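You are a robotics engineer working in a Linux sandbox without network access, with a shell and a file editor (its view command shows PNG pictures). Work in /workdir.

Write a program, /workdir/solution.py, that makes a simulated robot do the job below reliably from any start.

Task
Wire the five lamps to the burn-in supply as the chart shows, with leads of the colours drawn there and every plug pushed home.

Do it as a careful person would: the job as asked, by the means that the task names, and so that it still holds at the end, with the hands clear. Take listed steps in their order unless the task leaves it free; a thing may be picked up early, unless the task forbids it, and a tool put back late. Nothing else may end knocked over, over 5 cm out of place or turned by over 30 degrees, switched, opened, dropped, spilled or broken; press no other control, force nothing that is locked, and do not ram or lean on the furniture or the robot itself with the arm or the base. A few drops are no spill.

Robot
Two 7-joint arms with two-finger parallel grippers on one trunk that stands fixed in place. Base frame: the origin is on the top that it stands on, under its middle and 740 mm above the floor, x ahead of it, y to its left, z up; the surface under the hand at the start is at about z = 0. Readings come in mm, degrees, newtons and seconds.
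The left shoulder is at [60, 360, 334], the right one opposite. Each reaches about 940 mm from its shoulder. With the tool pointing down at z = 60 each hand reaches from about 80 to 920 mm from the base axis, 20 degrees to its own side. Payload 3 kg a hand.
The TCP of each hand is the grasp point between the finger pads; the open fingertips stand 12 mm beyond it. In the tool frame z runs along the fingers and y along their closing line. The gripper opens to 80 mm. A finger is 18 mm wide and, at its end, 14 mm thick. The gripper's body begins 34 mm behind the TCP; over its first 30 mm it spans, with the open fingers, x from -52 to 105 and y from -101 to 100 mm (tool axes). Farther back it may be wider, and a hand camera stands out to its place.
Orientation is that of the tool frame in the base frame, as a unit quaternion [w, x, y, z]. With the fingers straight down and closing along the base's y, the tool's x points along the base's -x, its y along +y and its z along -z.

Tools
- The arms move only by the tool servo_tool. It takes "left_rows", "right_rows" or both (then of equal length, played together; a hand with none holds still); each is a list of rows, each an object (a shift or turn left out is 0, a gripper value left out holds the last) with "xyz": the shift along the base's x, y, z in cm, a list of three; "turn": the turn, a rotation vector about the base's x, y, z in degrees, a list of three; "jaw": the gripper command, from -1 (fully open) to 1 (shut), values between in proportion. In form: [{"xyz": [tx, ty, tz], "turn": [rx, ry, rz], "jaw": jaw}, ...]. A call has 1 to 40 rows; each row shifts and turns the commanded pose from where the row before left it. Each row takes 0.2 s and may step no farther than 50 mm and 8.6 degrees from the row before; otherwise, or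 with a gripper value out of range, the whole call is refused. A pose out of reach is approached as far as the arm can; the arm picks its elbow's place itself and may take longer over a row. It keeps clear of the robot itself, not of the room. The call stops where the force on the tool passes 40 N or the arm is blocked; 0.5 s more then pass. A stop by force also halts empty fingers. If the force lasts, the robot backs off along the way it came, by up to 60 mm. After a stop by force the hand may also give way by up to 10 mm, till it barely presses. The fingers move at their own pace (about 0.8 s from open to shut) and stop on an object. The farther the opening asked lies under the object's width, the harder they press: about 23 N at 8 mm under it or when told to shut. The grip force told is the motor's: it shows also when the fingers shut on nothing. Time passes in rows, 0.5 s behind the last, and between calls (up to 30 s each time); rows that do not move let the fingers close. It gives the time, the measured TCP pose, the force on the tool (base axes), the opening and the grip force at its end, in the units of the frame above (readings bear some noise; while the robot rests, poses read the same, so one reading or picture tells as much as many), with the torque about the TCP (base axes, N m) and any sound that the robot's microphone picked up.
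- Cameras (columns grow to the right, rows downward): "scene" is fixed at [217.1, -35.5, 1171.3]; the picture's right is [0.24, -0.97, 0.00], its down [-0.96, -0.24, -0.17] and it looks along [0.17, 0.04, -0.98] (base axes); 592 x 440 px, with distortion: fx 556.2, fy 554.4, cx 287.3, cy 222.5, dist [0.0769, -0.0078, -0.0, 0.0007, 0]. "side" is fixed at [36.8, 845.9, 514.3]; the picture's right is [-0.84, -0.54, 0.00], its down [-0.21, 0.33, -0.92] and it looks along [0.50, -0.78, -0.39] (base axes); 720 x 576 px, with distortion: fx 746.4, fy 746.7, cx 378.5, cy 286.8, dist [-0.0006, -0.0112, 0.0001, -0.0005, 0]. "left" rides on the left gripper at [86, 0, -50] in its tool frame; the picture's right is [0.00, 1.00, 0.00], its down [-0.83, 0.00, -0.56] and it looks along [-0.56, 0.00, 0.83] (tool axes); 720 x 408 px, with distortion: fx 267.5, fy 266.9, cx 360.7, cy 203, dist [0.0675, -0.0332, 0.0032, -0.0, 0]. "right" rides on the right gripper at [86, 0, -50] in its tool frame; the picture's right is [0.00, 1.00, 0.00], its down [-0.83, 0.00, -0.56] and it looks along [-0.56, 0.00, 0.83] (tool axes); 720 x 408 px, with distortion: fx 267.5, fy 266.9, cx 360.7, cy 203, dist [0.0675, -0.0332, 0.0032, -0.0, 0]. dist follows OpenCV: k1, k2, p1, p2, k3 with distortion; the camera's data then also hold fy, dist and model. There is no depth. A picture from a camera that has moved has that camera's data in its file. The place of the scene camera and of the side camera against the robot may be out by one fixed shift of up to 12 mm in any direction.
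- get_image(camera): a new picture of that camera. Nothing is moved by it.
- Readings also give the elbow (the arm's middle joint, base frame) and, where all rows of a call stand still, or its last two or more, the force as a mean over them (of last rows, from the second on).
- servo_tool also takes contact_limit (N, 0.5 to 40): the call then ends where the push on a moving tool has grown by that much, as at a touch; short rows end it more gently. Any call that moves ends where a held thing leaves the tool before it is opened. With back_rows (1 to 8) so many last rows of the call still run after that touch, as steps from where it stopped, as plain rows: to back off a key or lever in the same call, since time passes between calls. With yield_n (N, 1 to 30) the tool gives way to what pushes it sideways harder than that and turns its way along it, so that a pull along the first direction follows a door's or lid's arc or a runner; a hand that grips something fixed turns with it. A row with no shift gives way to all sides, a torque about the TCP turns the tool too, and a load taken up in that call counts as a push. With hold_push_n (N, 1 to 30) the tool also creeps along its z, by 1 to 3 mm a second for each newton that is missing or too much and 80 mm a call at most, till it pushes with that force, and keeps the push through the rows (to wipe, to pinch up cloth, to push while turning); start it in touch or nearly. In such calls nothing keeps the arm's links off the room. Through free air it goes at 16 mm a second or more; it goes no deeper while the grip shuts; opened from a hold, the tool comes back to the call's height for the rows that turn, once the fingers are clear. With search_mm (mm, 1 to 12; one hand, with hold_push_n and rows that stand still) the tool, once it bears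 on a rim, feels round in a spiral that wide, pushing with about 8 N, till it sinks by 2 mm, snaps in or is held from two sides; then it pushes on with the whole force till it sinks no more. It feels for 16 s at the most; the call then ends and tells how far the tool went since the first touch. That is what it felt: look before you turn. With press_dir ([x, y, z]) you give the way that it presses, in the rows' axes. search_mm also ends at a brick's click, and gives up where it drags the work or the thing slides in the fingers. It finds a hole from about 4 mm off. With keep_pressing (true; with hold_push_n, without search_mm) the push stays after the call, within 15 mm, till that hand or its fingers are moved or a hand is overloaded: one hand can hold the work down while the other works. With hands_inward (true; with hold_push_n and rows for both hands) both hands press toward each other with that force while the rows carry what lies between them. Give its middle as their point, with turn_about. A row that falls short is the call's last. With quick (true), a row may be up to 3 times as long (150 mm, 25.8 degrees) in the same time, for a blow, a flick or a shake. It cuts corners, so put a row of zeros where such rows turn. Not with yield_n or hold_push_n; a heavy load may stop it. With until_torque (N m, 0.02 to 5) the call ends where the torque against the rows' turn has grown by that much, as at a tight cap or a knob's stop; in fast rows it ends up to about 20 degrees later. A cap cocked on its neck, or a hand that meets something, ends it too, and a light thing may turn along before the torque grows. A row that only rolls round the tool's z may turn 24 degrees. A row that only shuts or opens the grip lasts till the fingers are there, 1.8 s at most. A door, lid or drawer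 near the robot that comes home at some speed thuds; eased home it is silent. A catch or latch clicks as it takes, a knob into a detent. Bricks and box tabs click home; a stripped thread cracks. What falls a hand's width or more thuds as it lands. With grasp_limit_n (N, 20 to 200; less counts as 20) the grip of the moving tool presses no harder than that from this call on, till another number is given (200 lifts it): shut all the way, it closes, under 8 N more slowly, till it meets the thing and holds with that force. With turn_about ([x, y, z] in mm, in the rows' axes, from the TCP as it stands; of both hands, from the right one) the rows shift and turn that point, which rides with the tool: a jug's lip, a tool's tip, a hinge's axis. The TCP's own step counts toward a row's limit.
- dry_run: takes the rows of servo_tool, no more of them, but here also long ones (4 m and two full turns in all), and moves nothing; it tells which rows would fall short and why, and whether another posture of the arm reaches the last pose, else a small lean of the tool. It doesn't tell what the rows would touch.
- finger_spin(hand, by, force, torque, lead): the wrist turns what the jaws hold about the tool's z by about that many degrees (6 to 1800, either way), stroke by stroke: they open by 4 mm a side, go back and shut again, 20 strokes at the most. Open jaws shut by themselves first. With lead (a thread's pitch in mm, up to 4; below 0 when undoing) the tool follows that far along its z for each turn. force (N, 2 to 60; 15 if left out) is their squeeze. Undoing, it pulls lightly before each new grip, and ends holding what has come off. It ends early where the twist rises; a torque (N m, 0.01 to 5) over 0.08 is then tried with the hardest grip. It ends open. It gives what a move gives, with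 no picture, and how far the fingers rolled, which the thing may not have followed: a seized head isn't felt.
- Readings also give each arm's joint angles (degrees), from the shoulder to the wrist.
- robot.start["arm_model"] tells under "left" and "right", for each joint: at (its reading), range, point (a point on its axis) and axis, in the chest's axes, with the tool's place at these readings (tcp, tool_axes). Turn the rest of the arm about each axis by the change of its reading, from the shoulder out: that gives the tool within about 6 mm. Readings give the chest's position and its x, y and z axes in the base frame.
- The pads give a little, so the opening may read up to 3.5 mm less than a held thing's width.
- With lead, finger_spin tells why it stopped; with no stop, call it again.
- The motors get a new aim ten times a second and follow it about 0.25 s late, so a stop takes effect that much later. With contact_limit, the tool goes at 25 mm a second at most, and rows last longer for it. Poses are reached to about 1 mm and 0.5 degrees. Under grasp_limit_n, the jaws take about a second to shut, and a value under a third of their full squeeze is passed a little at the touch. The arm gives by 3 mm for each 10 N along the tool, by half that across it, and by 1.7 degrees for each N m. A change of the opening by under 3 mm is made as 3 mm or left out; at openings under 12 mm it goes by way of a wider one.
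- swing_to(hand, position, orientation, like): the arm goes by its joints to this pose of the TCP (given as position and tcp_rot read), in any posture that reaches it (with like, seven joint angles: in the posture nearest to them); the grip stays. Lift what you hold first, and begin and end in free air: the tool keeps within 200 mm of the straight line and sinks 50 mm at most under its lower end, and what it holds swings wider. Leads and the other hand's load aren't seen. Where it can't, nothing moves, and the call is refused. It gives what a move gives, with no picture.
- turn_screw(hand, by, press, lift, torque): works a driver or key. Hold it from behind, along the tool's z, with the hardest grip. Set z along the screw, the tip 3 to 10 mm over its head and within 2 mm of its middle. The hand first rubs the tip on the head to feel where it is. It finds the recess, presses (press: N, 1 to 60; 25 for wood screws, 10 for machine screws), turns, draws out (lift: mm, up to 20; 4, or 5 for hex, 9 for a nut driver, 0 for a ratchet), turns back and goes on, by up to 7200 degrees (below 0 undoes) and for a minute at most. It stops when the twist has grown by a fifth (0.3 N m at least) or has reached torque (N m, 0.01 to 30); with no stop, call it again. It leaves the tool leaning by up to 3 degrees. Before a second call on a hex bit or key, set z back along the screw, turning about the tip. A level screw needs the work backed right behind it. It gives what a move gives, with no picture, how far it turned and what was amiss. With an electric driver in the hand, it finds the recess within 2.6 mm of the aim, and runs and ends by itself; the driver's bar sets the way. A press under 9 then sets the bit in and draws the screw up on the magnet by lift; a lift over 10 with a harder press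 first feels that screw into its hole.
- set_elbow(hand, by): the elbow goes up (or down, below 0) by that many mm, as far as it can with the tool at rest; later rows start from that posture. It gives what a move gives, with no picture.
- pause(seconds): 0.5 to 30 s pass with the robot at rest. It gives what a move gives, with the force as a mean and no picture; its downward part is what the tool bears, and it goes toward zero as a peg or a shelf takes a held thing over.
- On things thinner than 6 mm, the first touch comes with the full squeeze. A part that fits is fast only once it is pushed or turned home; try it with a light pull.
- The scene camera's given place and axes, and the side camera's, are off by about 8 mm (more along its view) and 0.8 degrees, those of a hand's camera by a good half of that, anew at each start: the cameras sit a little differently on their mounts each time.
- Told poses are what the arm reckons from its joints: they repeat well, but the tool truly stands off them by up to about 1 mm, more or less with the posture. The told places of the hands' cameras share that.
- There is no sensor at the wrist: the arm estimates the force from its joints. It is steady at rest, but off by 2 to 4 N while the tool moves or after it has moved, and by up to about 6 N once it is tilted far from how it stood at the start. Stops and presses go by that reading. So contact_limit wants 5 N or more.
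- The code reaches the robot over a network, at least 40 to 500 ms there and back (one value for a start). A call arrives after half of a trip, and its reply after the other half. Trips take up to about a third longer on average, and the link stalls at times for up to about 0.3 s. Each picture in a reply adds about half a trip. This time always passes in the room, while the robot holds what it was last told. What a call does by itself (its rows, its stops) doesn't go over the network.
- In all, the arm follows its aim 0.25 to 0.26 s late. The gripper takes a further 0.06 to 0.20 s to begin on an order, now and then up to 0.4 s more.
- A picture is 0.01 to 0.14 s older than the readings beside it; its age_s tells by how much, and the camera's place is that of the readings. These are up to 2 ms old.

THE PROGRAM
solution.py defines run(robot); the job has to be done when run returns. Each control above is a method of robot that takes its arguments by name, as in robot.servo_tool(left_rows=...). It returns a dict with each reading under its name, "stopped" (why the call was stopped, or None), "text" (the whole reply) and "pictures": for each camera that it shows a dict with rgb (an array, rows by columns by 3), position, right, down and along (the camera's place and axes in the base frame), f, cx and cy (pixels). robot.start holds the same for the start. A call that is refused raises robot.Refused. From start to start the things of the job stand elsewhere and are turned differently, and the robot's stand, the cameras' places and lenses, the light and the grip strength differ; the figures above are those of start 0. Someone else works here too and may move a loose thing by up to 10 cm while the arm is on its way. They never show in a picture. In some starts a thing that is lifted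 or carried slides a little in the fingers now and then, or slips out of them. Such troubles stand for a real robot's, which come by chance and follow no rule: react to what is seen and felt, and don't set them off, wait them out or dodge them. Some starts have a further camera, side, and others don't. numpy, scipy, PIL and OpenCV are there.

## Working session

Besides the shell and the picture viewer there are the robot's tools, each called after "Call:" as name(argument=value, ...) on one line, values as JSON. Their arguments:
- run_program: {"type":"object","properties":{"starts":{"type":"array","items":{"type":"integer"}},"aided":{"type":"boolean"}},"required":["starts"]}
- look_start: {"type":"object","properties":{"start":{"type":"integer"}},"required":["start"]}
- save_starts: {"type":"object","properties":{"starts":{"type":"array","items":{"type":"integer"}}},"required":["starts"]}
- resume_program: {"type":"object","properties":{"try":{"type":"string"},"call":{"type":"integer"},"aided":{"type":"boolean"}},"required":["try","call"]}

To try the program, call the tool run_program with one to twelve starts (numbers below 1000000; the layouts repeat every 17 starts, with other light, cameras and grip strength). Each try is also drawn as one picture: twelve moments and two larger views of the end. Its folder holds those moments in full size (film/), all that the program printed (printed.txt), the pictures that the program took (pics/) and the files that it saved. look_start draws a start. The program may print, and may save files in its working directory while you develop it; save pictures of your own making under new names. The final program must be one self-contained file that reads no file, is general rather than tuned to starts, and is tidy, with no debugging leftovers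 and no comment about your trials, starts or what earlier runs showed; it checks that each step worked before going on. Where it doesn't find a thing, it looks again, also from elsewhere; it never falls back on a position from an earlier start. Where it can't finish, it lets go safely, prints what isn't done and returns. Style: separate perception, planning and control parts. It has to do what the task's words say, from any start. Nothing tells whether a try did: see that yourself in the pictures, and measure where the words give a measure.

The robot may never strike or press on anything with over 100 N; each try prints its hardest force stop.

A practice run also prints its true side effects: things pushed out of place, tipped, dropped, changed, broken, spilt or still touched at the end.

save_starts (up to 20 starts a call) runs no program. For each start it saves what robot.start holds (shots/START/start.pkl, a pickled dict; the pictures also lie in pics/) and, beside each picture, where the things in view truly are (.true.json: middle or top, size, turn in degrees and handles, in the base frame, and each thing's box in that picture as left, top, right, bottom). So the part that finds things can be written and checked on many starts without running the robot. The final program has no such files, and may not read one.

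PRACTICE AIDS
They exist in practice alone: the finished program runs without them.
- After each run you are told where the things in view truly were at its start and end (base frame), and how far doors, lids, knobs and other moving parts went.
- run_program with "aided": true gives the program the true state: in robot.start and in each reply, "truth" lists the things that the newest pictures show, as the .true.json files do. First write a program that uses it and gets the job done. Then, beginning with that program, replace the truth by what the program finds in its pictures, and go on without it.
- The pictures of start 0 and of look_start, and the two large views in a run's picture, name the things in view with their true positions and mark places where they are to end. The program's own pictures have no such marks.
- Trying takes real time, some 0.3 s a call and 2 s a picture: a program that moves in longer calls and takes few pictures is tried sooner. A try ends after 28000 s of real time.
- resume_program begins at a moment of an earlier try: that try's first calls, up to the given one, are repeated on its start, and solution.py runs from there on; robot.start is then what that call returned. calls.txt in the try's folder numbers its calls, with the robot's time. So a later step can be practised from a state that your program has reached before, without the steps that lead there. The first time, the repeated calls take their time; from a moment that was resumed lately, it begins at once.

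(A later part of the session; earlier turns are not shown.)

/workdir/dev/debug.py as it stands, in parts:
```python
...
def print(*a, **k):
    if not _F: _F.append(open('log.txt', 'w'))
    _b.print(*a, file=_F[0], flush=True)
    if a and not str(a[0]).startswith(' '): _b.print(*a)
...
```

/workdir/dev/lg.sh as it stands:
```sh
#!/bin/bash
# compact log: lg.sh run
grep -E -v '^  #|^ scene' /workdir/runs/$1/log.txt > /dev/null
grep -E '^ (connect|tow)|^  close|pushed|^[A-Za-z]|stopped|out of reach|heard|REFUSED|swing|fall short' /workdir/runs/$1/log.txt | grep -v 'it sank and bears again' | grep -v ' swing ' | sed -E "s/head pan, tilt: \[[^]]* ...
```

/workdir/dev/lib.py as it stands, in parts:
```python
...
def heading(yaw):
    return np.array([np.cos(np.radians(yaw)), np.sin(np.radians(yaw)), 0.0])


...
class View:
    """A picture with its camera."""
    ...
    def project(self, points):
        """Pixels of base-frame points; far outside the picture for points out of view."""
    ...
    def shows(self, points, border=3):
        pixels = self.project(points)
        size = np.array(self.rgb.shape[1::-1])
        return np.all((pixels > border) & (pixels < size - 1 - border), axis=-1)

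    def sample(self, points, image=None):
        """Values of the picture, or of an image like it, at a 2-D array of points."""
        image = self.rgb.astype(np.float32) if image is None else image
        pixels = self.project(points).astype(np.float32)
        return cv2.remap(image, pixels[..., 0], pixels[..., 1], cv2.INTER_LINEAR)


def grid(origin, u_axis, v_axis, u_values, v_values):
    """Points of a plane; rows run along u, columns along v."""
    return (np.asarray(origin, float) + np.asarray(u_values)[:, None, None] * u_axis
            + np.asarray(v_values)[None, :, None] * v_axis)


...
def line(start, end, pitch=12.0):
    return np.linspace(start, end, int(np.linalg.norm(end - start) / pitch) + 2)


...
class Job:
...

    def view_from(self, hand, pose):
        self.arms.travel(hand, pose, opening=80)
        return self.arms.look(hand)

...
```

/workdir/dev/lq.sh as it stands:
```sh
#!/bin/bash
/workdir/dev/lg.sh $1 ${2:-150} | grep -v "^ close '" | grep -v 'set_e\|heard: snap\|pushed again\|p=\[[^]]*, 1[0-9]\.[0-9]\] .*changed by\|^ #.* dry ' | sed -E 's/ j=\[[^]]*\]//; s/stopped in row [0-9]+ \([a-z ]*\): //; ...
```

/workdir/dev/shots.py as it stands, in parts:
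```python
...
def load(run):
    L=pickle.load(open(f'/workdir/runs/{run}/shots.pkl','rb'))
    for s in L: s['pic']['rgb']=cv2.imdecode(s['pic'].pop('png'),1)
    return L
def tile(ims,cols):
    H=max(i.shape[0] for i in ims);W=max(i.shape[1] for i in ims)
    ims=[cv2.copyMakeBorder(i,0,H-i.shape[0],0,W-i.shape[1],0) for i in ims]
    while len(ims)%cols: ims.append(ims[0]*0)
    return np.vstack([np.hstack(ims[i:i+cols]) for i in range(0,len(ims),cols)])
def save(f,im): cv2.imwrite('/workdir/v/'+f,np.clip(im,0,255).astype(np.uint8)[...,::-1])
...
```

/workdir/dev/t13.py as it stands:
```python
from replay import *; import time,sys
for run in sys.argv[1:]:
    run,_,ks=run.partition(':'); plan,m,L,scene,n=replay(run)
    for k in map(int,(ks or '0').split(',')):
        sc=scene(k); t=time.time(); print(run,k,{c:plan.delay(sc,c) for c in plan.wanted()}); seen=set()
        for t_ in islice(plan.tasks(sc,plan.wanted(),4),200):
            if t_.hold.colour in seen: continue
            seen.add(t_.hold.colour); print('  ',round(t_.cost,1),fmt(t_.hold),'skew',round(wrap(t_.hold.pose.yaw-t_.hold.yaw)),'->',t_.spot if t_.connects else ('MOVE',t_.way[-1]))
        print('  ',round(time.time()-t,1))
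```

```bash
cd /workdir; ls runs | tail -14; dev/lq.sh 036_start108 170 | grep -v STOPPED | head -120
```

```text
035_start87
035_start93
035_start94
035_start97
036_start107
036_start108
036_start109
036_start110
036_start111
036_start112
036_start113
036_start114
036_start115
036_start117
 connect 'black', 'left', [399.8, 437.6, 14.5], yaw=13.1), cost=0.3, yaw=13.1) supply [224.5 204.1 7. ]
SLIP [291. 181. 339.] 13.0
 #45 servo l t=122 p=[290.8, 180.9, 339.0] w=29.8 heard: thud
FAILED carry black
 connect 'green', 'right', [ 423.9, -332.8, 14.5], yaw=13.2), opening=44.0, cost=1.2, yaw=13.2) supply [239.4 167.2 7. ]
SLIP [368. -20. 441.] 12.7
 #66 servo r t=204 p=[368.2, -19.9, 440.6] w=29.8 heard: thud, thud
FAILED carry green
 connect 'green', 'left', [ 140.1, -141.5, 14.5], yaw=-187.1), opening=60.0, cost=2.2, yaw=172.8) supply [135.8 154.6 7. ]
 pushed green left [ 7.6 -0. 0.3] 1
 connect 'orange', 'right', [ 449.8, -385.6, 14.5], yaw=20.3), cost=0.6, yaw=20.3) supply [ 429.6 -508.5 7. ]
SLIP [ 452. -386. 363.] 13.0
 #119 servo r t=385 p=[451.5, -386.3, 363.2] w=29.8 heard: thud
FAILED carry orange
 tow 'orange', 'right', [ 357. , -357.7, 14.7], yaw=161.5, pitch=-15.0), cost=2.5, yaw=521.5, ahead=-97.0)
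 connect 'orange', 'right', [ 546.6, -411.9, 14.5], yaw=-39.2), cost=1.3, yaw=-39.2) supply [ 429.6 -508.5 7. ]
 pushed orange right [ 1.2 -0.2 0.5] 1
 connect 'red', 'left', [466.1, 240.5, 14.5], yaw=-17.0), opening=78.0, cost=2.2, yaw=-17.0) supply [428.6 408.3 7. ]
 pushed red left [4.8 0.5 1.2] 1
 connect 'blue', 'left', [368.4, 257. , 14.5], yaw=-5.0), cost=0.9, yaw=-5.0) supply [456.9 334.4 7. ]
 pushed blue left [2.3 0.8 0.7] 1
 connect 'blue', 'left', [433.3, 298.4, 14.5], yaw=60.7), cost=0.5, yaw=60.7) lamp None
 pushed blue left [0.4 0.1 1. ] 1
 connect 'red', 'left', [350.8, 345.3, 14.5], yaw=52.9), cost=1.1, yaw=52.9) lamp None
 pushed red left [ 1. 0. -0.1] 1
UNPLUG ('red', 'lamp')
 #312 servo l t=1026 p=[412.3, 15.8, 105.2] w=13.0 heard: pop
 tow 'black', 'left', [152.4, 193.8, 15.4], yaw=-29.5, pitch=32.0), cost=4.5, yaw=330.4, ahead=49.0)
 tow 'black', 'left', [472.1, 326.3, 13. ], yaw=-7.4), cost=1.8, yaw=352.5, ahead=85.0)
 connect 'black', 'left', [427. , 500.4, 14.5], yaw=92.4), cost=3.8, yaw=92.4) supply [ 101.2 -115.5 7. ]
 pushed black left [ 4.9 0.4 -0.1] 1
 connect 'red', 'left', [424.2, 311.1, 14.5], yaw=53.9), cost=0.3, yaw=53.9) lamp None
 pushed red left [0.8 0.1 0.6] 1
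 connect 'orange', 'right', [ 416. , -450.6, 14.5], yaw=-74.4), cost=0.5, yaw=-74.4) lamp None
 pushed orange right [ 0.9 -0. 0.8] 1
 connect 'green', 'right', [138.8, 143.2, 14.5], yaw=114.3), opening=44.0, cost=2.2, yaw=114.3) lamp None
 pushed green right [ 3. -0. 0.1] 1
 connect 'black', 'left', [131.7, -87.3, 14.5], yaw=-173.2), cost=1.2, yaw=-173.2) lamp None
 pushed black left [ 5.2 -0.1 1. ] 1
inspect 0 [1.0, 0.9, 1.0, 1.0, 1.0, 0.7, 1.0, 1.0, 1.0, 0.5]
done in 18
real time 1547 cpu 72
```

```bash
cd /workdir/dev; cat t35.py; cat t16.py; cat lg.sh; python3 t35.py 036_start108
```

```text
import pickle,re,sys,numpy as np
for run in sys.argv[1:]:
    try: L=pickle.load(open(f'/workdir/runs/{run}/shots.pkl','rb'))
    except Exception: continue
    log=open(f'/workdir/runs/{run}/log.txt').read().split('\n'); last={}; act=''; ev=[]
    for l in log:
        if l.startswith((' connect',' tow','UNPLUG',' reseat')): act=' '.join(re.findall(r"connect|tow|UNPLUG|reseat|red|blue|green|black|orange|lamp|supply",l)[:4]); ev=[]
        if l.startswith(('FAILED','MISSED')): ev.append(l[:12])
        m=re.search(r'shot(\d+)',l)
        if not m: continue
        for t in L[int(m[1])]['truth'] or []:
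            x,y,z=t['centre']
            if t['name'].endswith('plug') and abs(z-40)<2.5 and (311<=x<=317 or 361<=x<=367) and L[int(m[1])]['by'].count('survey')+L[int(m[1])]['by'].count('inspect'):
                out=(366 if x>340 else 316)-x; c=t['name']
                if out>=2 and out!=last.get(c) : print(run,L[int(m[1])]['n'],c,last.get(c),'->',out,'after',act,ev)
                last[c]=out
from replay import *; import sys
L=load(sys.argv[1]); name=sys.argv[2]; near=np.array(eval(sys.argv[3])); last=None
for s in L:
    for t in s['truth'] or []:
        if t['name']==name and np.linalg.norm(np.array(t['centre'])-near)<8:
            k=(tuple(np.round(t['centre'],1)),round(t['yaw']))
            if k!=last: print(s['n'],k, {a:b for a,b in t.items() if a not in('centre','yaw','name','size','box')} if last is None else '')
            last=k
#!/bin/bash
# compact log: lg.sh run
grep -E -v '^  #|^ scene' /workdir/runs/$1/log.txt > /dev/null
grep -E '^ (connect|tow)|^  close|pushed|^[A-Za-z]|stopped|out of reach|heard|REFUSED|swing|fall short' /workdir/runs/$1/log.txt | grep -v 'it sank and bears again' | grep -v ' swing ' | sed -E "s/head pan, tilt: \[[^]]*\]//" | sed -E 's/stops so far: [0-9]+, the hardest at [0-9]+ N//; s/, pitch=0.0//g; s/, opening=28.0//; s/, ahead=0.0//' | sed -E 's/Hold\(colour=//; s/pose=Pose\(xyz=array//; s/Pose\(xyz=array//; s/, place=array\([^)]*\)//; s/, plug=Plug\([^)]*\)[^)]*\)//; s/, plug=None//; s/([0-9]\.[0-9])[0-9]+/\1/g; s/hand=//; s/ +/ /g; s/F=\[[^]]*\] //' | cut -c1-${2:-210}
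036_start108 103 green plug None -> 2.0 after connect green green supply []
```

```bash
cd /workdir; grep -n '#8[0-9] \|#9[0-9] \|#10[0-3] ' runs/036_start108/log.txt | cut -c1-330; cd dev; python3 t16.py 036_start108 'green plug' '(314,-55,40)'; python3 - <<'E'
from replay import *
L=load('036_start108')
for s in L:
    for t in s['truth'] or []:
        if t['name']=='green plug' and abs(t['centre'][2]-40)<3: print(s['n'],t['centre'],t['yaw'],end=' | ')
E
```

```text
92:  #80 servo l t=242 p=[138.4, -141.4, 110.6] F=[0.2, 2.1, 1.5] w=80.0 j=[-44, -26, 128, 134, 38, 35, -132]
93:  #81 image left shot23
95:  #82 servo l t=244 p=[135.4, -140.4, 32.1] F=[0.1, 1.5, 1.7] w=60.1 j=[-57, -35, 144, 131, 48, 28, -138]
96:  #83 servo l t=245 p=[135.2, -140.8, 21.4] F=[0.5, 2.1, 1.5] w=60.1 j=[-59, -36, 146, 130, 48, 26, -138]
97:  #84 servo l t=248 p=[135.4, -140.7, 14.3] F=[-0.3, 1.1, 0.5] w=60.1 j=[-62, -37, 149, 130, 47, 25, -138]
98:  #85 servo l t=250 p=[135.5, -140.7, 14.9] F=[0.8, 0.8, -1.1] w=13.0 j=[-62, -36, 149, 130, 47, 25, -138]
99:  #86 image left shot24
100:  #87 servo l t=286 p=[190.5, 147.4, 446.8] F=[0.4, 1.0, 0.9] w=13.0 j=[-83, 64, 158, 147, -20, 96, 77]
101:  #88 servo l t=290 p=[189.8, 155.2, 360.9] F=[-0.6, 1.2, 0.5] w=13.0 j=[-85, 70, 152, 160, -26, 87, 86]
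102:  #89 set_e l t=291 p=[189.5, 155.1, 360.9] F=[0.6, 1.5, 1.2] w=13.0 j=[-97, 65, 161, 161, -18, 83, 77] left hand out of reach, approached as far as the arm can: row 1
103:  #90 servo l t=306 p=[335.7, -49.5, 109.3] F=[-0.7, 2.3, 0.7] w=13.0 j=[-70, -23, 130, 137, 34, 32, 32]
104:  #91 servo l t=309 p=[335.5, -49.8, 49.0] F=[0.1, 1.5, 1.1] w=13.0 j=[-78, -32, 140, 134, 46, 28, 24]
105:  #92 image left shot25
106:  #93 servo l t=312 p=[346.9, -49.2, 48.9] F=[-1.9, 0.8, -0.2] w=13.0 j=[-80, -33, 140, 133, 46, 29, 23]
108:  #94 servo l t=319 p=[366.8, -50.4, 48.6] F=[-3.1, 1.3, -0.7] w=13.0 j=[-82, -35, 139, 130, 47, 32, 21] the left tool went since the first touch: [1.0, -0.1, -0.2] stopped in row 3 (left hand): it sank and bears again, or is held from two sides; the commanded pose is now the measured one
109:  #95 servo l t=320 p=[367.1, -50.3, 48.5] F=[-20.4, 4.8, 4.4] w=13.0 j=[-82, -35, 139, 130, 47, 31, 21]
111:  #96 servo l t=323 p=[370.1, -50.3, 46.3] F=[-22.3, 7.9, 5.5] w=13.0 j=[-77, -36, 138, 132, 48, 23, 22]
113:  #97 servo l t=325 p=[368.6, -50.3, 44.8] F=[-21.7, 7.2, 3.2] w=13.0 j=[-73, -39, 137, 134, 49, 16, 25]
115:  #98 servo l t=328 p=[367.6, -50.3, 43.4] F=[-20.7, 6.9, 1.6] w=13.0 j=[-69, -42, 136, 136, 50, 10, 28]
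117:  #99 servo l t=332 p=[370.7, -50.2, 47.8] F=[-21.6, 9.5, 1.2] w=13.0 j=[-79, -36, 138, 130, 48, 29, 21] heard: snap
120:  #100 servo l t=334 p=[370.7, -50.2, 47.7] F=[0.3, 2.0, -0.3] w=27.9 j=[-79, -36, 138, 131, 48, 29, 21]
121:  #101 servo l t=335 p=[362.9, -49.7, 108.6] F=[1.2, 0.3, -1.0] w=27.9 j=[-70, -28, 127, 134, 39, 34, 27]
122:  #102 servo l t=338 p=[319.0, -50.2, 379.8] F=[1.5, 1.2, 0.1] w=79.4 j=[-17, -8, 64, 114, 24, 88, 41]
123:  #103 image left shot26
103 [364.0, -50.0, 41.0] -90.0 | 105 [364.0, -50.0, 41.0] -90.0 | 108 [364.0, -50.0, 41.0] -90.0 | 112 [364.0, -50.0, 41.0] -90.0 | 117 [364.0, -50.0, 41.0] -90.0 | 124 [364.0, -50.0, 41.0] -90.0 | 126 [364.0, -50.0, 41.0] -90.0 | 129 [364.0, -50.0, 41.0] -90.0 | 133 [364.0, -50.0, 41.0] -90.0 | 146 [364.0, -50.0, 41.0] -90.0 | 148 [364.0, -50.0, 41.0] -90.0 | 151 [364.0, -50.0, 41.0] -90.0 | 155 [364.0, -50.0, 41.0] -90.0 | 160 [364.0, -50.0, 41.0] -90.0 | 165 [364.0, -50.0, 41.0] -90.0 | 171 [364.0, -50.0, 41.0] -90.0 | 173 [364.0, -50.0, 41.0] -90.0 | 176 [364.0, -50.0, 41.0] -90.0 | 179 [364.0, -50.0, 41.0] -90.0 | 181 [364.0, -50.0, 41.0] -90.0 | 183 [364.0, -50.0, 41.0] -90.0 | 185 [364.0, -50.0, 41.0] -90.0 | 188 [364.0, -50.0, 41.0] -90.0 | 190 [364.0, -50.0, 41.0] -90.0 | 192 [364.0, -50.0, 41.0] -90.0 | 196 [364.0, -50.0, 41.0] -90.0 | 201 [364.0, -50.0, 41.0] -90.0 | 206 [364.0, -50.0, 41.0] -90.0 | 212 [364.0, -50.0, 41.0] -90.0 | 214 [364.0, -50.0, 41.0] -90.0 | 217 [364.0, -50.0, 41.0] -90.0 | 221 [364.0, -50.0, 41.0] -90.0 | 226 [364.0, -50.0, 41.0] -90.0 | 231 [364.0, -50.0, 41.0] -90.0 | 238 [364.0, -50.0, 41.0] -90.0 | 240 [364.0, -50.0, 41.0] -90.0 | 243 [364.0, -50.0, 41.0] -90.0 | 247 [364.0, -50.0, 41.0] -90.0 | 252 [364.0, -50.0, 41.0] -90.0 | 255 [364.0, -50.0, 41.0] -90.0 | 261 [364.0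, -50.0, 41.0] -90.0 | 263 [364.0, -50.0, 41.0] -90.0 | 266 [364.0, -50.0, 41.0] -90.0 | 270 [364.0, -50.0, 41.0] -90.0 | 275 [364.0, -50.0, 41.0] -90.0 | 278 [364.0, -50.0, 41.0] -90.0 | 284 [364.0, -50.0, 41.0] -90.0 | 286 [364.0, -50.0, 41.0] -90.0 | 289 [364.0, -50.0, 41.0] -90.0 | 292 [364.0, -50.0, 41.0] -90.0 | 294 [364.0, -50.0, 41.0] -90.0 | 296 [364.0, -50.0, 41.0] -90.0 | 298 [364.0, -50.0, 41.0] -90.0 | 301 [364.0, -50.0, 41.0] -90.0 | 303 [364.0, -50.0, 41.0] -90.0 | 305 [364.0, -50.0, 41.0] -90.0 | 320 [364.0, -50.0, 41.0] -90.0 | 322 [364.0, -50.0, 41.0] -90.0 | 325 [364.0, -50.0, 41.0] -90.0 | 329 [364.0, -50.0, 41.0] -90.0 | 342 [364.0, -50.0, 41.0] -90.0 | 344 [364.0, -50.0, 41.0] -90.0 | 347 [364.0, -50.0, 41.0] -90.0 | 351 [364.0, -50.0, 41.0] -90.0 | 364 [364.0, -50.0, 41.0] -90.0 | 366 [364.0, -50.0, 41.0] -90.0 | 369 [364.0, -50.0, 41.0] -90.0 | 373 [364.0, -50.0, 41.0] -90.0 | 378 [364.0, -50.0, 41.0] -90.0 | 383 [364.0, -50.0, 41.0] -90.0 | 389 [364.0, -50.0, 41.0] -90.0 | 391 [364.0, -50.0, 41.0] -90.0 | 394 [364.0, -50.0, 41.0] -90.0 | 398 [364.0, -50.0, 41.0] -90.0 | 403 [364.0, -50.0, 41.0] -90.0 | 406 [364.0, -50.0, 41.0] -90.0 | 412 [364.0, -50.0, 41.0] -90.0 | 414 [364.0, -50.0, 41.0] -90.0 | 417 [364.0, -50.0, 41.0] -90.0 | 421 [364.0, -50.0, 41.0] -90.0 | 426 [364.0, -50.0, 41.0] -90.0 | 429 [364.0, -50.0, 41.0] -90.0 | 435 [364.0, -50.0, 41.0] -90.0 | 437 [364.0, -50.0, 41.0] -90.0 | 440 [364.0, -50.0, 41.0] -90.0 | 445 [364.0, -50.0, 41.0] -90.0 | 450 [364.0, -50.0, 41.0] -90.0 | 453 [364.0, -50.0, 40.0] -90.0 | 459 [364.0, -50.0, 40.0] -90.0 | 461 [364.0, -50.0, 40.0] -90.0 | 464 [364.0, -50.0, 40.0] -90.0 | 468 [364.0, -50.0, 40.0] -90.0 | 473 [364.0, -50.0, 40.0] -90.0 | 476 [364.0, -50.0, 40.0] -90.0 | 482 [364.0, -50.0, 40.0] -90.0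 | 
```

```bash
cd /workdir; dev/lq.sh 036_start113 150 | grep -v STOPPED | head -150
```

```text
 connect 'orange', 'right', [ 481.7, -353.6, 14.5], yaw=-31.6), cost=0.5, yaw=-31.6) supply [210.2 45.1 7. ]
 pushed orange right [ 0.2 -0.2 1. ] 1
 connect 'green', 'right', [ 412.8, -372.4, 14.5], yaw=-37.4), cost=0.4, yaw=-37.4) supply [ 378.4 -379.6 7. ]
SLIP [ 414. -374. 247.] 13.2
 #69 servo r t=208 p=[414.2, -374.2, 247.1] w=30.2 heard: thud
FAILED carry green
 connect 'green', 'right', [ 425.8, -379. , 14.5], yaw=-7.3), cost=3.4, yaw=-7.3) supply [210.8 175.1 7. ]
 pushed green right [ 1.5 -0.2 0.5] 1
 connect 'black', 'right', [471. , 241.4, 14.5], yaw=35.4), cost=1.2, yaw=35.4) supply [ 433.9 -424.6 7. ]
 pushed black right [ 1.6 -0.5 1. ] 1
 connect 'black', 'right', [ 427. , -374.1, 14.5], yaw=-85.3), cost=3.4, yaw=-85.3) lamp None
 pushed black right [ 0.8 -0.5 1.2] 1
 connect 'orange', 'right', [184.3, 11.8, 14.5], yaw=95.4), opening=44.0, cost=1.0, yaw=95.4) lamp None
SLIP [ 356. -100. 163.] 13.2
FAILED carry orange
 connect 'green', 'right', [216.4, 63.5, 14.5], yaw=71.9), cost=0.6, yaw=71.9) lamp None
SLIP [ 370. -180. 105.] 13.2
FAILED push green
FAILED aside green
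 tow 'green', 'left', [ 210.5, -171.4, 14.7], yaw=-149.9, pitch=-15.0), cost=3.2, yaw=-149.9, ahead=121.0)
 #228 servo l t=742 p=[197.3, 59.2, 135.2] w=3.2 heard: pop, thud the force on the
FAILED lay green
inspect 1 [1.0, 0.8, 0.4]
UNPLUG ('black', 'lamp')
 #299 servo r t=925 p=[364.9, -48.8, 105.6] w=12.8 heard: pop
 tow 'orange', 'left', [229.7, -62.1, 14.7], yaw=16.9, pitch=-15.0), opening=79, cost=6.8, yaw=40.9, ahead=121.0)
MISSED orange False
UNPLUG ('orange', 'supply')
 #363 servo l t=1101 p=[284.5, -181.6, 46.8] w=13.2 heard: pop
 connect 'orange', 'left', [390.9, 506.2, 14.5], yaw=49.9), cost=0.4, yaw=49.9) supply [204.7 148. 7. ]
 pushed orange left [1.3 0.4 0.4] 1
 tow 'orange', 'right', [168. , 135. , 14.5], yaw=0.0), cost=4.3, yaw=0.0)
MISSED orange False
 tow 'orange', 'right', [169. , 135.1, 14.5], yaw=-0.2), cost=7.4, yaw=-0.2)
MISSED orange False
UNPLUG ('orange', 'supply')
 #469 servo l t=1458 p=[284.1, -181.7, 46.6] w=13.6 heard: pop
 connect 'orange', 'left', [394.8, 292.2, 14.5], yaw=-52.5), cost=0.6, yaw=-52.5) supply [210.2 45.1 7. ]
 pushed orange left [1.9 0.5 1.3] 1
 connect 'orange', 'right', [187.2, 48.3, 14.5], yaw=26.2), cost=0.5, yaw=26.2) lamp None
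REGRIP
 pushed orange right [-0.2 -0.1 2.5] 0
FAILED push orange
 #543 servo r t=1762 p=[210.4, 45.3, 20.5] w=13.2 the force on the tool changed by 
 connect 'orange', 'left', [216.6, 39.1, 14.5], yaw=-227.9), cost=0.6, yaw=132.0) lamp None
 pushed orange left [-0.4 0.9 -0.7] 1
 tow 'green', 'right', [165.2, -72.6, 13. ], yaw=149.8), cost=2.8, yaw=509.8, ahead=-133.0)
 #584 servo r t=1868 p=[163.9, -71.2, 12.5] w=28.2 the force on the tool changed b
 connect 'green', 'right', [ 483. , -398.6, 14.5], yaw=29.4), cost=0.4, yaw=29.4) supply [293.4 289.2 7. ]
REGRIP
 pushed green right [-0.9 -0.4 -1.1] 0
FAILED push green
FAILED aside green
 connect 'green', 'right', [273.7, 248.9, 14.5], yaw=77.4), cost=1.0, yaw=77.4) supply [ 260.7 -389.4 7. ]
REGRIP
 pushed green right [ 2.2 -0.2 0.9] 0
FAILED push green
 connect 'green', 'right', [ 400. , -497.6, 14.5], yaw=-62.7), cost=0.4, yaw=-62.7) supply [ 378.4 -379.6 7. ]
 pushed green right [ 2.2 -0.4 -3. ] 1
 connect 'green', 'left', [ 362. , -345.8, 14.5], yaw=-107.6), opening=44.0, cost=1.7, yaw=-107.6) lamp None
 pushed green left [ 3.3 0.6 -1.5] 1
UNPLUG ('green', 'lamp')
 #756 servo l t=2553 p=[363.9, -180.4, 105.7] w=14.2 heard: pop
UNPLUG ('black', 'supply')
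 #793 servo l t=2653 p=[287.4, -116.2, 49.2] w=13.2 heard: pop
 tow 'black', 'left', [374.7, 538.9, 13. ], yaw=-10.3), cost=1.4, yaw=349.6, ahead=49.0)
 connect 'black', 'right', [313. , 249.9, 14.5], yaw=199.0), cost=1.3, yaw=-160.9) supply [ 433.9 -424.6 7. ]
 pushed black right [-0.6 -0.3 0.7] 1
 tow 'black', 'right', [ 370.3, -311.1, 13. ], yaw=120.8), cost=2.1, yaw=480.8, ahead=-55.0)
 tow 'black', 'right', [ 360.8, -363.1, 14.5], yaw=14.3), cost=4.5, yaw=14.3)
 #886 servo r t=3037 p=[362.3, -359.8, 16.5] w=28.4 the force on the tool changed
 tow 'black', 'right', [ 377.3, -275.9, 14.7], yaw=94.7, pitch=-15.0), cost=2.7, yaw=454.7, ahead=-67.0)
 tow 'black', 'right', [ 379.4, -303.1, 13. ], yaw=117.0), cost=2.0, yaw=477.0, ahead=-55.0)
MISSED black False
 tow 'black', 'left', [ 379. , -302.1, 13. ], yaw=-242.5), cost=3.8, yaw=477.4, ahead=-55.0)
MISSED black False
 tow 'black', 'right', [ 359.2, -284.5, 15.4], yaw=-61.4, pitch=32.0), opening=44.0, cost=3.9, yaw=298.5, ahead=79.0)
 #964 servo r t=3229 p=[357.7, -319.0, 107.1] w=2.8 the force on the tool changed by a
FAILED lay black
 #975 servo l t=3257 p=[308.5, -115.2, 51.2] w=3.2 heard: pop the force on the tool p
inspect 1 [1.0, 1.0, 1.0, 0.9]
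 tow 'black', 'right', [ 368.6, -335.3, 14.5], yaw=-50.4), cost=4.3, yaw=-50.4)
MISSED black False
 tow 'black', 'right', [ 354.9, -263.4, 15.4], yaw=-86.6, pitch=32.0), opening=52.0, cost=7.1, yaw=297.3, ahead=91.0)
 #1027 servo r t=3380 p=[362.0, -267.1, 15.3] w=64.0 the force on the tool changed 
 connect 'black', 'right', [ 574.5, -327. , 14.5], yaw=64.5), cost=0.5, yaw=64.5) supply [ 319.7 -454.7 7. ]
 pushed black right [ 1.7 -0.1 1.1] 1
 tow 'black', 'right', [ 351.2, -326.2, 13. ], yaw=70.3), cost=2.2, yaw=430.3, ahead=-55.0)
 tow 'black', 'right', [ 367. , -358.1, 14.5], yaw=-50.5), cost=4.5, yaw=-50.5)
 #1107 servo r t=3640 p=[368.6, -360.5, 17.2] w=32.4 the force on the tool change
 #1109 servo r t=3643 p=[368.5, -361.0, 19.0] w=19.6 the force on the tool passed 
MISSED black True
Not done: too many attempts failed. Leads not known to be wired: red green blue black
real time 2346 cpu 147
```

```bash
cd /workdir; grep -n -A22 '#52[0-9] image' runs/036_start113/log.txt | sed -E 's/ j=\[[^]]*\]//; s/head pan, tilt: \[[^]]*\]//' | cut -c1-250 | tail -34; grep -c '^ scene' runs/036_start113/log.txt; grep -n '^ scene' runs/036_start113/log.txt | awk '{print NR-1": "$0}' | tail -14 | cut -c1-330
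```

```text
609:  #523 image right shot135
610-  #524 servo r t=1704 p=[367.4, -114.1, 165.6] F=[-0.9, 0.2, 0.3] w=14.4
611-  #525 servo r t=1707 p=[367.7, -114.0, 105.6] F=[-1.7, -0.6, 0.6] w=14.4
612:  #526 image right shot136
613-  #527 servo r t=1709 p=[379.5, -114.3, 105.7] F=[-0.5, -0.9, 0.5] w=14.4
614-  #528 servo r t=1722 p=[392.2, -114.7, 100.8] F=[-1.1, -0.8, 0.0] w=13.8 the right tool went since the first touch: [5.2, -0.5, -4.3] stopped in row 3 (right hand): it sank and bears again, or is held from two sides; the commanded pose is now th
615-  #529 servo r t=1723 p=[392.2, -114.7, 100.0] F=[-22.4, -3.7, 8.9] w=13.8
616-   pushed again 0
617-  #530 servo r t=1726 p=[392.1, -114.8, 97.4] F=[-22.9, -4.0, 7.1] w=13.8
618-   pushed again -7
619-  #531 servo r t=1728 p=[392.1, -114.8, 94.9] F=[-21.7, -3.1, 3.3] w=13.8
620-   pushed again -14
621-  #532 servo r t=1731 p=[392.2, -114.9, 92.4] F=[-21.3, -3.5, 3.0] w=13.8
622-   pushed again -21
623-  #533 servo r t=1735 p=[392.1, -115.0, 98.2] F=[-21.0, -0.7, -6.8] w=13.6
624-   pushed again 0
625-  #534 servo r t=1737 p=[394.3, -114.9, 100.4] F=[-20.4, -1.3, -2.5] w=13.6
626-   pushed again 7
627-REGRIP
628-  #535 servo r t=1739 p=[394.3, -115.0, 100.3] F=[-0.7, -1.0, 0.6] w=21.6
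629-  #536 servo r t=1740 p=[393.3, -114.6, 108.2] F=[-2.1, -1.0, 0.5] w=21.6
630-  #537 servo r t=1742 p=[393.3, -114.9, 108.2] F=[-2.2, -1.0, 0.8] w=13.2
631-  #538 servo r t=1744 p=[393.7, -114.8, 108.0] F=[-20.6, -4.2, 7.2] w=13.2
632-   pushed orange right [-0.2 -0.1  2.5] 0
633-  #539 servo r t=1745 p=[372.7, -114.6, 108.0] F=[0.3, -0.3, -0.8] w=13.2
634-FAILED push orange
47
33: 964: scene [('red', 354.0, 222.0, 18, 0.91, 67), ('red', 372.0, 181.0, 17, 0.91, 67), ('blue', 279.0, 196.0, 12, 0.9, 8), ('blue', 290.0, 150.0, 32, 0.89, 56), ('green', 300.0, -292.0, -65, 0.89, 27), ('black', 322.0, 349.0, -145, 0.89, 59)]
34: 992: scene [('red', 372.0, 181.0, 17, 0.92, 67), ('red', 355.0, 223.0, 18, 0.91, 67), ('blue', 280.0, 196.0, 13, 0.91, 7), ('blue', 290.0, 150.0, 32, 0.9, 12), ('green', 300.0, -292.0, -65, 0.89, 27), ('black', 311.0, 249.0, -161, 0.86, 59), ('black', 467.0, 361.0, 88, 0.78, 5)]
35: 1023: scene [('red', 371.0, 184.0, 17, 0.93, 67), ('red', 353.0, 225.0, 18, 0.93, 67), ('blue', 289.0, 152.0, 32, 0.91, 67), ('blue', 278.0, 198.0, 13, 0.91, 67), ('green', 301.0, -296.0, -65, 0.9, 63), ('black', 389.0, -363.0, 7, 0.78, 5), ('black', 374.0, -366.0, 11, 0.7, 3)]
36: 1048: scene [('red', 372.0, 184.0, 17, 0.93, 67), ('red', 353.0, 225.0, 18, 0.93, 67), ('blue', 289.0, 152.0, 33, 0.91, 67), ('blue', 278.0, 198.0, 13, 0.91, 8), ('green', 300.0, -292.0, -65, 0.89, 62), ('black', 363.0, -363.0, 14, 0.75, 5)]
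37: 1075: scene [('red', 372.0, 184.0, 17, 0.93, 67), ('red', 353.0, 226.0, 18, 0.93, 67), ('blue', 289.0, 152.0, 33, 0.91, 67), ('blue', 278.0, 198.0, 13, 0.91, 67), ('green', 302.0, -295.0, -65, 0.89, 62), ('black', 370.0, -346.0, -54, 0.83, 6)]
38: 1099: scene [('red', 371.0, 184.0, 18, 0.93, 67), ('red', 353.0, 225.0, 18, 0.92, 67), ('blue', 289.0, 152.0, 32, 0.91, 67), ('blue', 278.0, 198.0, 13, 0.91, 67), ('green', 300.0, -293.0, -65, 0.89, 62), ('black', 375.0, -354.0, -51, 0.78, 6)]
39: 1114: scene [('red', 371.0, 184.0, 17, 0.93, 67), ('red', 353.0, 226.0, 18, 0.93, 67), ('blue', 289.0, 153.0, 33, 0.92, 67), ('blue', 278.0, 199.0, 13, 0.91, 67), ('green', 301.0, -295.0, -65, 0.89, 63), ('black', 374.0, -353.0, -41, 0.75, 6)]
40: 1130: scene [('red', 373.0, 181.0, 17, 0.92, 67), ('red', 355.0, 222.0, 17, 0.91, 67), ('blue', 279.0, 196.0, 13, 0.9, 8), ('blue', 290.0, 149.0, 32, 0.9, 12), ('green', 300.0, -292.0, -64, 0.89, 27), ('black', 374.0, -352.0, -52, 0.79, 5)]
41: 1191: scene [('red', 372.0, 181.0, 17, 0.93, 67), ('red', 355.0, 223.0, 17, 0.9, 67), ('green', 300.0, -292.0, -65, 0.89, 44), ('blue', 280.0, 196.0, 12, 0.89, 8), ('blue', 290.0, 150.0, 32, 0.88, 57), ('black', 370.0, -337.0, -50, 0.76, 6), ('black', 313.0, -118.0, -8, 0.68, 13)]
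42: 1206: scene [('red', 371.0, 184.0, 18, 0.93, 67), ('red', 353.0, 225.0, 18, 0.92, 67), ('blue', 278.0, 198.0, 13, 0.91, 67), ('blue', 289.0, 152.0, 33, 0.91, 67), ('green', 302.0, -295.0, -64, 0.9, 62), ('black', 371.0, -331.0, -53, 0.77, 5), ('black', 313.0, -116.0, -10, 0.7, 13)]
43: 1223: scene [('red', 371.0, 184.0, 18, 0.93, 67), ('red', 353.0, 226.0, 17, 0.93, 67), ('blue', 289.0, 153.0, 33, 0.92, 67), ('blue', 278.0, 198.0, 13, 0.91, 67), ('green', 302.0, -295.0, -65, 0.9, 63), ('black', 371.0, -331.0, -53, 0.78, 9)]
44: 1261: scene [('red', 372.0, 184.0, 17, 0.93, 67), ('red', 353.0, 225.0, 17, 0.92, 67), ('blue', 278.0, 198.0, 13, 0.9, 67), ('blue', 289.0, 152.0, 32, 0.9, 67), ('green', 300.0, -293.0, -64, 0.89, 62), ('black', 575.0, -325.0, 65, 0.86, 16)]
45: 1290: scene [('red', 372.0, 184.0, 17, 0.93, 67), ('red', 353.0, 225.0, 17, 0.93, 67), ('blue', 289.0, 152.0, 33, 0.91, 67), ('blue', 278.0, 198.0, 13, 0.9, 67), ('green', 300.0, -292.0, -64, 0.89, 62), ('black', 336.0, -378.0, -43, 0.79, 6)]
46: 1314: scene [('red', 371.0, 184.0, 17, 0.93, 67), ('red', 353.0, 226.0, 17, 0.93, 67), ('blue', 289.0, 152.0, 32, 0.91, 67), ('green', 302.0, -295.0, -64, 0.91, 63), ('blue', 278.0, 199.0, 13, 0.9, 67), ('black', 368.0, -360.0, -51, 0.73, 5)]
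```

```bash
cd /workdir/dev; cat t17.py; python3 t17.py 036_start113 135,136; cp ../v/a.png ../v/b.png; python3 mm.py 036_start113:35,45
```

```text
from lib import *; from shots import *; import sys
L=load(sys.argv[1]); ims=[]
for k in map(int,sys.argv[2].split(',')):
    a=L[k]['pic']['rgb'][::-1,::-1].copy(); cv2.putText(a,f"{k} #{L[k]['n']}",(2,14),0,.5,(0,255,255)); ims.append(a)
save('a.png',tile(ims,2))
```

View /workdir/v/b.png

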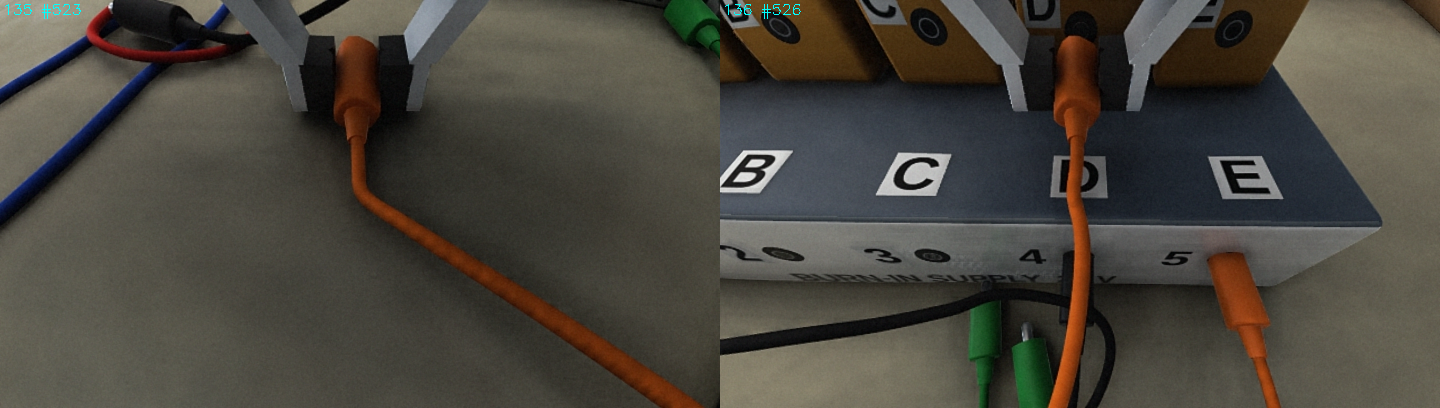

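View /workdir/v/a.png

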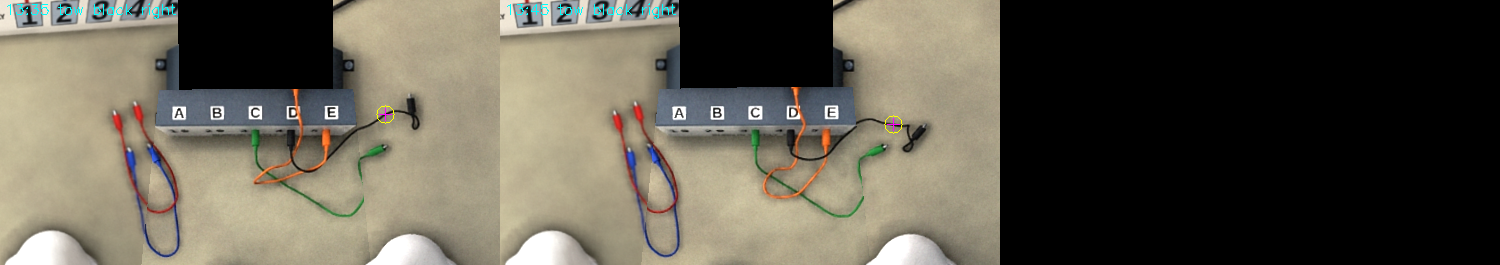

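```bash
cd /workdir; ls shots | head -40 | tr '\n' ' '; ls shots/0 shots/0/pics; cat dev/shots.py; python3 - <<'E'
import json,glob
f=sorted(glob.glob('/workdir/shots/0/pics/*scene*.true.json'))[0]
d=json.load(open(f)); 
for t in (d if isinstance(d,list) else d.get('things',d)): print(str(t)[:200])
E
```

```text
0 1 10 11 12 13 14 15 16 2 3 4 5 6 7 8 9 shots/0:
pics
start.pkl

shots/0/pics:
000_left.json
000_left.png
000_left.true.json
000_right.json
000_right.png
000_right.true.json
000_scene.json
000_scene.png
000_scene.true.json
000_side.json
000_side.png
000_side.true.json
import pickle,cv2,numpy as np
def load(run):
    L=pickle.load(open(f'/workdir/runs/{run}/shots.pkl','rb'))
    for s in L: s['pic']['rgb']=cv2.imdecode(s['pic'].pop('png'),1)
    return L
def tile(ims,cols):
    H=max(i.shape[0] for i in ims);W=max(i.shape[1] for i in ims)
    ims=[cv2.copyMakeBorder(i,0,H-i.shape[0],0,W-i.shape[1],0) for i in ims]
    while len(ims)%cols: ims.append(ims[0]*0)
    return np.vstack([np.hstack(ims[i:i+cols]) for i in range(0,len(ims),cols)])
def save(f,im): cv2.imwrite('/workdir/v/'+f,np.clip(im,0,255).astype(np.uint8)[...,::-1])
RUNS=[f'006_start{i}' for i in (1,2,3,4,5,8,9,10,11,14,15,16)]
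{'name': 'red lead', 'centre': [230.0, 157.0, 3.0], 'corners': [[329.0, 147.0, 7.0], [323.0, 190.0, 7.0], [146.0, 161.0, 2.0], [149.0, 132.0, 2.0]], 'top_z': 7.0, 'box': [179, 244, 215, 338]}
{'name': 'red plug', 'centre': [345.0, 193.0, 7.0], 'size': [14.0, 14.0, 48.0], 'yaw': -83.0, 'tilt': 90, 'foot_top_z': [0.0, 14.0], 'box': [190, 222, 199, 245]}
{'name': 'red plug', 'centre': [350.0, 149.0, 7.0], 'size': [14.0, 14.0, 48.0], 'yaw': -83.0, 'tilt': 90, 'foot_top_z': [0.0, 14.0], 'box': [211, 225, 220, 248]}
{'name': 'blue lead', 'centre': [259.0, 241.0, 3.0], 'corners': [[355.0, 266.0, 7.0], [335.0, 305.0, 7.0], [182.0, 215.0, 2.0], [196.0, 188.0, 2.0]], 'top_z': 7.0, 'box': [140, 221, 180, 310]}
{'name': 'blue plug', 'centre': [354.0, 315.0, 7.0], 'size': [14.0, 14.0, 48.0], 'yaw': -62.0, 'tilt': 90, 'foot_top_z': [0.0, 14.0], 'box': [134, 205, 143, 227]}
{'name': 'blue plug', 'centre': [374.0, 276.0, 7.0], 'size': [14.0, 14.0, 48.0], 'yaw': -62.0, 'tilt': 90, 'foot_top_z': [0.0, 14.0], 'box': [155, 200, 164, 222]}
{'name': 'green lead', 'centre': [352.0, -315.0, 3.0], 'corners': [[449.0, -333.0, 7.0], [447.0, -290.0, 7.0], [270.0, -304.0, 2.0], [272.0, -336.0, 2.0]], 'top_z': 7.0, 'box': [417, 244, 455, 335]}
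{'name': 'green plug', 'centre': [469.0, -289.0, 7.0], 'size': [14.0, 14.0, 48.0], 'yaw': -88.0, 'tilt': 90, 'foot_top_z': [0.0, 14.0], 'box': [430, 222, 439, 244]}
{'name': 'green plug', 'centre': [471.0, -333.0, 7.0], 'size': [14.0, 14.0, 48.0], 'yaw': -88.0, 'tilt': 90, 'foot_top_z': [0.0, 14.0], 'box': [450, 226, 460, 249]}
{'name': 'black lead', 'centre': [357.0, 345.0, 3.0], 'corners': [[439.0, 364.0, 7.0], [278.0, 366.0, 2.0], [274.0, 340.0, 2.0], [460.0, 326.0, 7.0]], 'top_z': 7.0, 'box': [102, 167, 151, 251]}
{'name': 'black plug', 'centre': [458.0, 375.0, 7.0], 'size': [14.0, 14.0, 48.0], 'yaw': -61.0, 'tilt': 90, 'foot_top_z': [0.0, 14.0], 'box': [121, 151, 131, 173]}
{'name': 'black plug', 'centre': [479.0, 336.0, 7.0], 'size': [14.0, 14.0, 48.0], 'yaw': -61.0, 'tilt': 90, 'foot_top_z': [0.0, 14.0], 'box': [142, 147, 152, 167]}
{'name': 'orange lead', 'centre': [349.0, -501.0, 3.0], 'corners': [[440.0, -464.0, 7.0], [415.0, -428.0, 7.0], [273.0, -533.0, 2.0], [294.0, -564.0, 2.0]], 'top_z': 7.0, 'box': [496, 268, 557, 360]}
{'name': 'orange plug', 'centre': [433.0, -415.0, 7.0], 'size': [14.0, 14.0, 48.0], 'yaw': -55.0, 'tilt': 90, 'foot_top_z': [0.0, 14.0], 'box': [485, 254, 498, 276]}
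{'name': 'orange plug', 'centre': [458.0, -451.0, 7.0], 'size': [14.0, 14.0, 48.0], 'yaw': -55.0, 'tilt': 90, 'foot_top_z': [0.0, 14.0], 'box': [506, 246, 518, 268]}
{'name': 'wiring chart', 'centre': [676.0, 331.0, 133.0], 'size': [420.0, 193.0, 265.0], 'yaw': -82.0, 'tilt': 0, 'foot_top_z': [0.0, 265.0], 'box': [34, -7, 275, 125]}
```

```bash
cd /workdir/dev; cat > t50.py <<'E'
from lib import *; from shots import *; import sys, glob
ims=[]
runs=sys.argv[1:]
for run in runs:
    L=load(run)
    xs=np.arange(900,-150,-4.0); ys=np.arange(900,-900,-4.0)
    P=grid([0,0,0],heading(0),heading(90),xs,ys); out=np.zeros(P.shape,np.float32); best=np.full(P.shape[:2],1e9)
    for s in L:
        if 'view_from' not in s['by'] and 'survey' not in s['by']: continue
        v=View(s['pic']); ok=v.shows(P)&(v.project(P)[...,1]<v.finger_row); d=np.linalg.norm(P-v.position,axis=-1)
        m=ok&(d<best); out[m]=v.sample(P)[m]; best[m]=d[m]
    out=out.astype(np.uint8).copy()
    for y in (-700,-640,-600,600,640,700): cv2.line(out,(int((900-y)/4),0),(int((900-y)/4),20),(255,0,0))
    for y in (-640,640): cv2.line(out,(int((900-y)/4),0),(int((900-y)/4),300),(255,255,0))
    cv2.putText(out,run,(100,14),0,.5,(0,255,255)); ims.append(out)
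save('a.png',tile(ims,3))
E
python3 t50.py 036_start107 036_start108 036_start109 036_start110 036_start111 036_start112 036_start113 036_start114 036_start117
```

```text
(no output)
```

View /workdir/v/a.png

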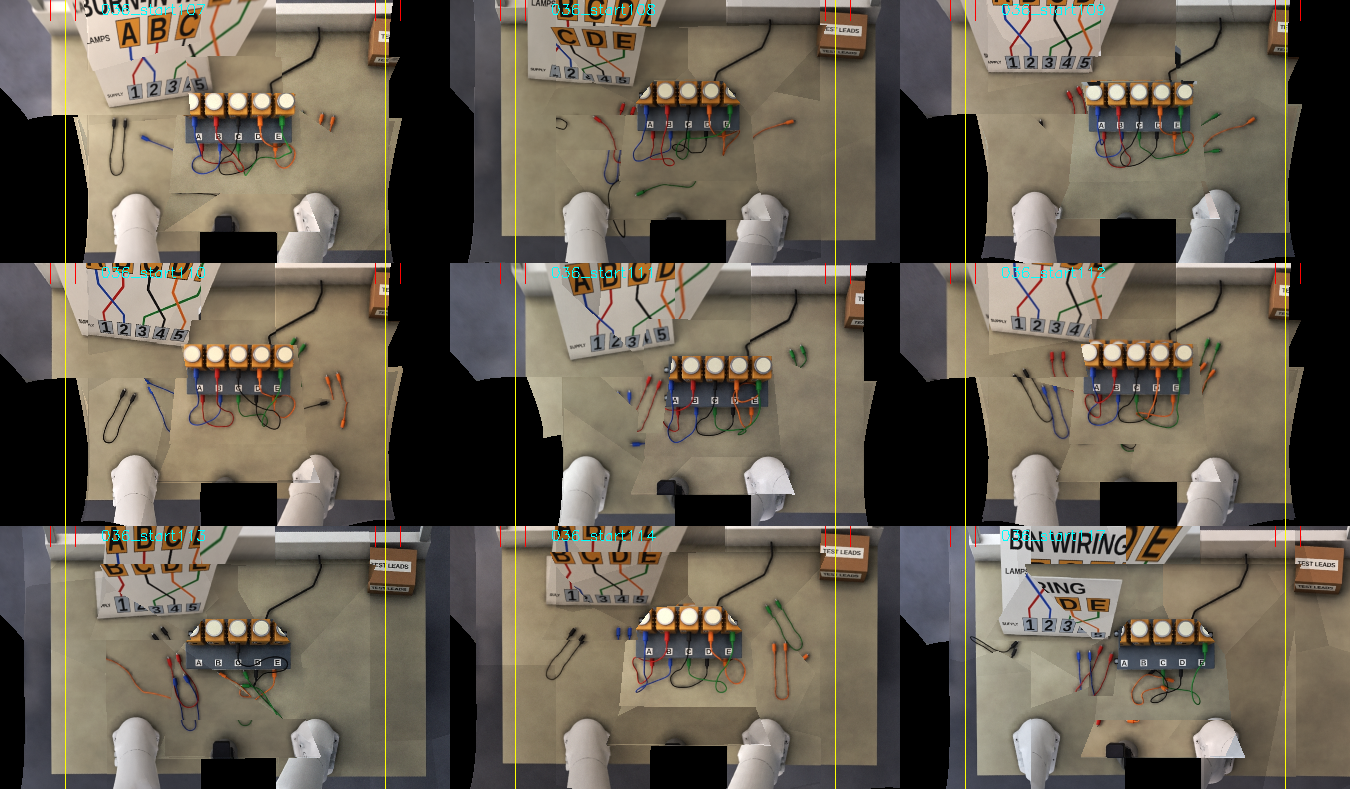

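```bash
cd /workdir; rm -rf dev/src_rev10a; cp -r src dev/src_rev10a; cat dev/ed.py; python3 - <<'E'
import json,glob
for k in range(17):
    d=json.load(open(glob.glob(f'/workdir/shots/{k}/pics/*scene*.true.json')[0]))
    d=d if isinstance(d,list) else d.get('things',d)
    print(k,[(t['name'][:8],t['centre'][:2],t.get('yaw')) for t in d if 'lead' not in t['name'] and 'plug' not in t['name'] and 'lamp' not in t['name'] and 'socket' not in t['name']])
E
grep -h 'supply' -m3 runs/036_start117/printed.txt | cut -c1-300 | head; grep -n 'OPEN_TABLE\|Scene(\|TableMap(' src/*.py dev/t13.py dev/mm.py dev/replay.py
```

```text
def sub(f,a,b,n=1):
    f='/workdir/src/'+f; s=open(f).read(); assert s.count(a)>=1,(f,a); open(f,'w').write(s.replace(a,b) if n==0 else s.replace(a,b,n))
def cut(f,a,b,new):
    f='/workdir/src/'+f; s=open(f).read(); i=s.index(a); j=s.index(b,i) if b else len(s); open(f,'w').write(s[:i]+new+s[j:])
0 [('wiring c', [676.0, 331.0], -82.0)]
1 [('wiring c', [670.0, 254.0], -79.0)]
2 [('wiring c', [650.0, 360.0], -85.0)]
3 [('wiring c', [659.0, 351.0], -79.0)]
4 [('wiring c', [701.0, 306.0], -86.0)]
5 [('wiring c', [597.0, 272.0], -82.0)]
6 [('wiring c', [670.0, 373.0], -95.0)]
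7 [('wiring c', [712.0, 343.0], -90.0)]
8 [('wiring c', [690.0, 354.0], -97.0)]
9 [('wiring c', [636.0, 228.0], -81.0)]
10 [('wiring c', [692.0, 317.0], -96.0)]
11 [('wiring c', [636.0, 306.0], -86.0)]
12 [('wiring c', [679.0, 313.0], -91.0)]
13 [('wiring c', [671.0, 449.0], -96.0)]
14 [('wiring c', [671.0, 432.0], -92.0)]
15 [('wiring c', [553.0, 274.0], -93.0)]
16 [('wiring c', [658.0, 514.0], -79.0)]
UNPLUG ('black', 'supply')
UNPLUG ('black', 'supply')
UNPLUG ('orange', 'supply')
src/00_head.py:147:OPEN_TABLE = Solid(box((-20, -640, 0), (640, 640, 100)))
src/13_leads.py:88:    table = TableMap(view, middle - [160, 220, 0], middle + [160, 220, 0], 1.0, [], socket[2])
src/20_plan.py:300:        return OPEN_TABLE.clearance(points).max() < 0 and min(solid.clearance(points).min() for solid in self.fixed) > 20
src/40_job.py:63:            maps += [TableMap(self.view_from(hand, pose), low, high, 1.5, self.plan.solids())
src/40_job.py:66:        return Scene(maps, self.plan.supply)
src/40_job.py:70:        table = TableMap(self.arms.look(hand), place - 120, place + 120, 0.8, self.plan.solids(), height)
src/40_job.py:71:        return Scene([table], self.plan.supply)
dev/replay.py:21:            maps.append(TableMap(View(s['pic'],mounts[h]),lo,hi,1.5,plan.solids()))
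dev/replay.py:22:        return Scene(maps,plan.supply)
```

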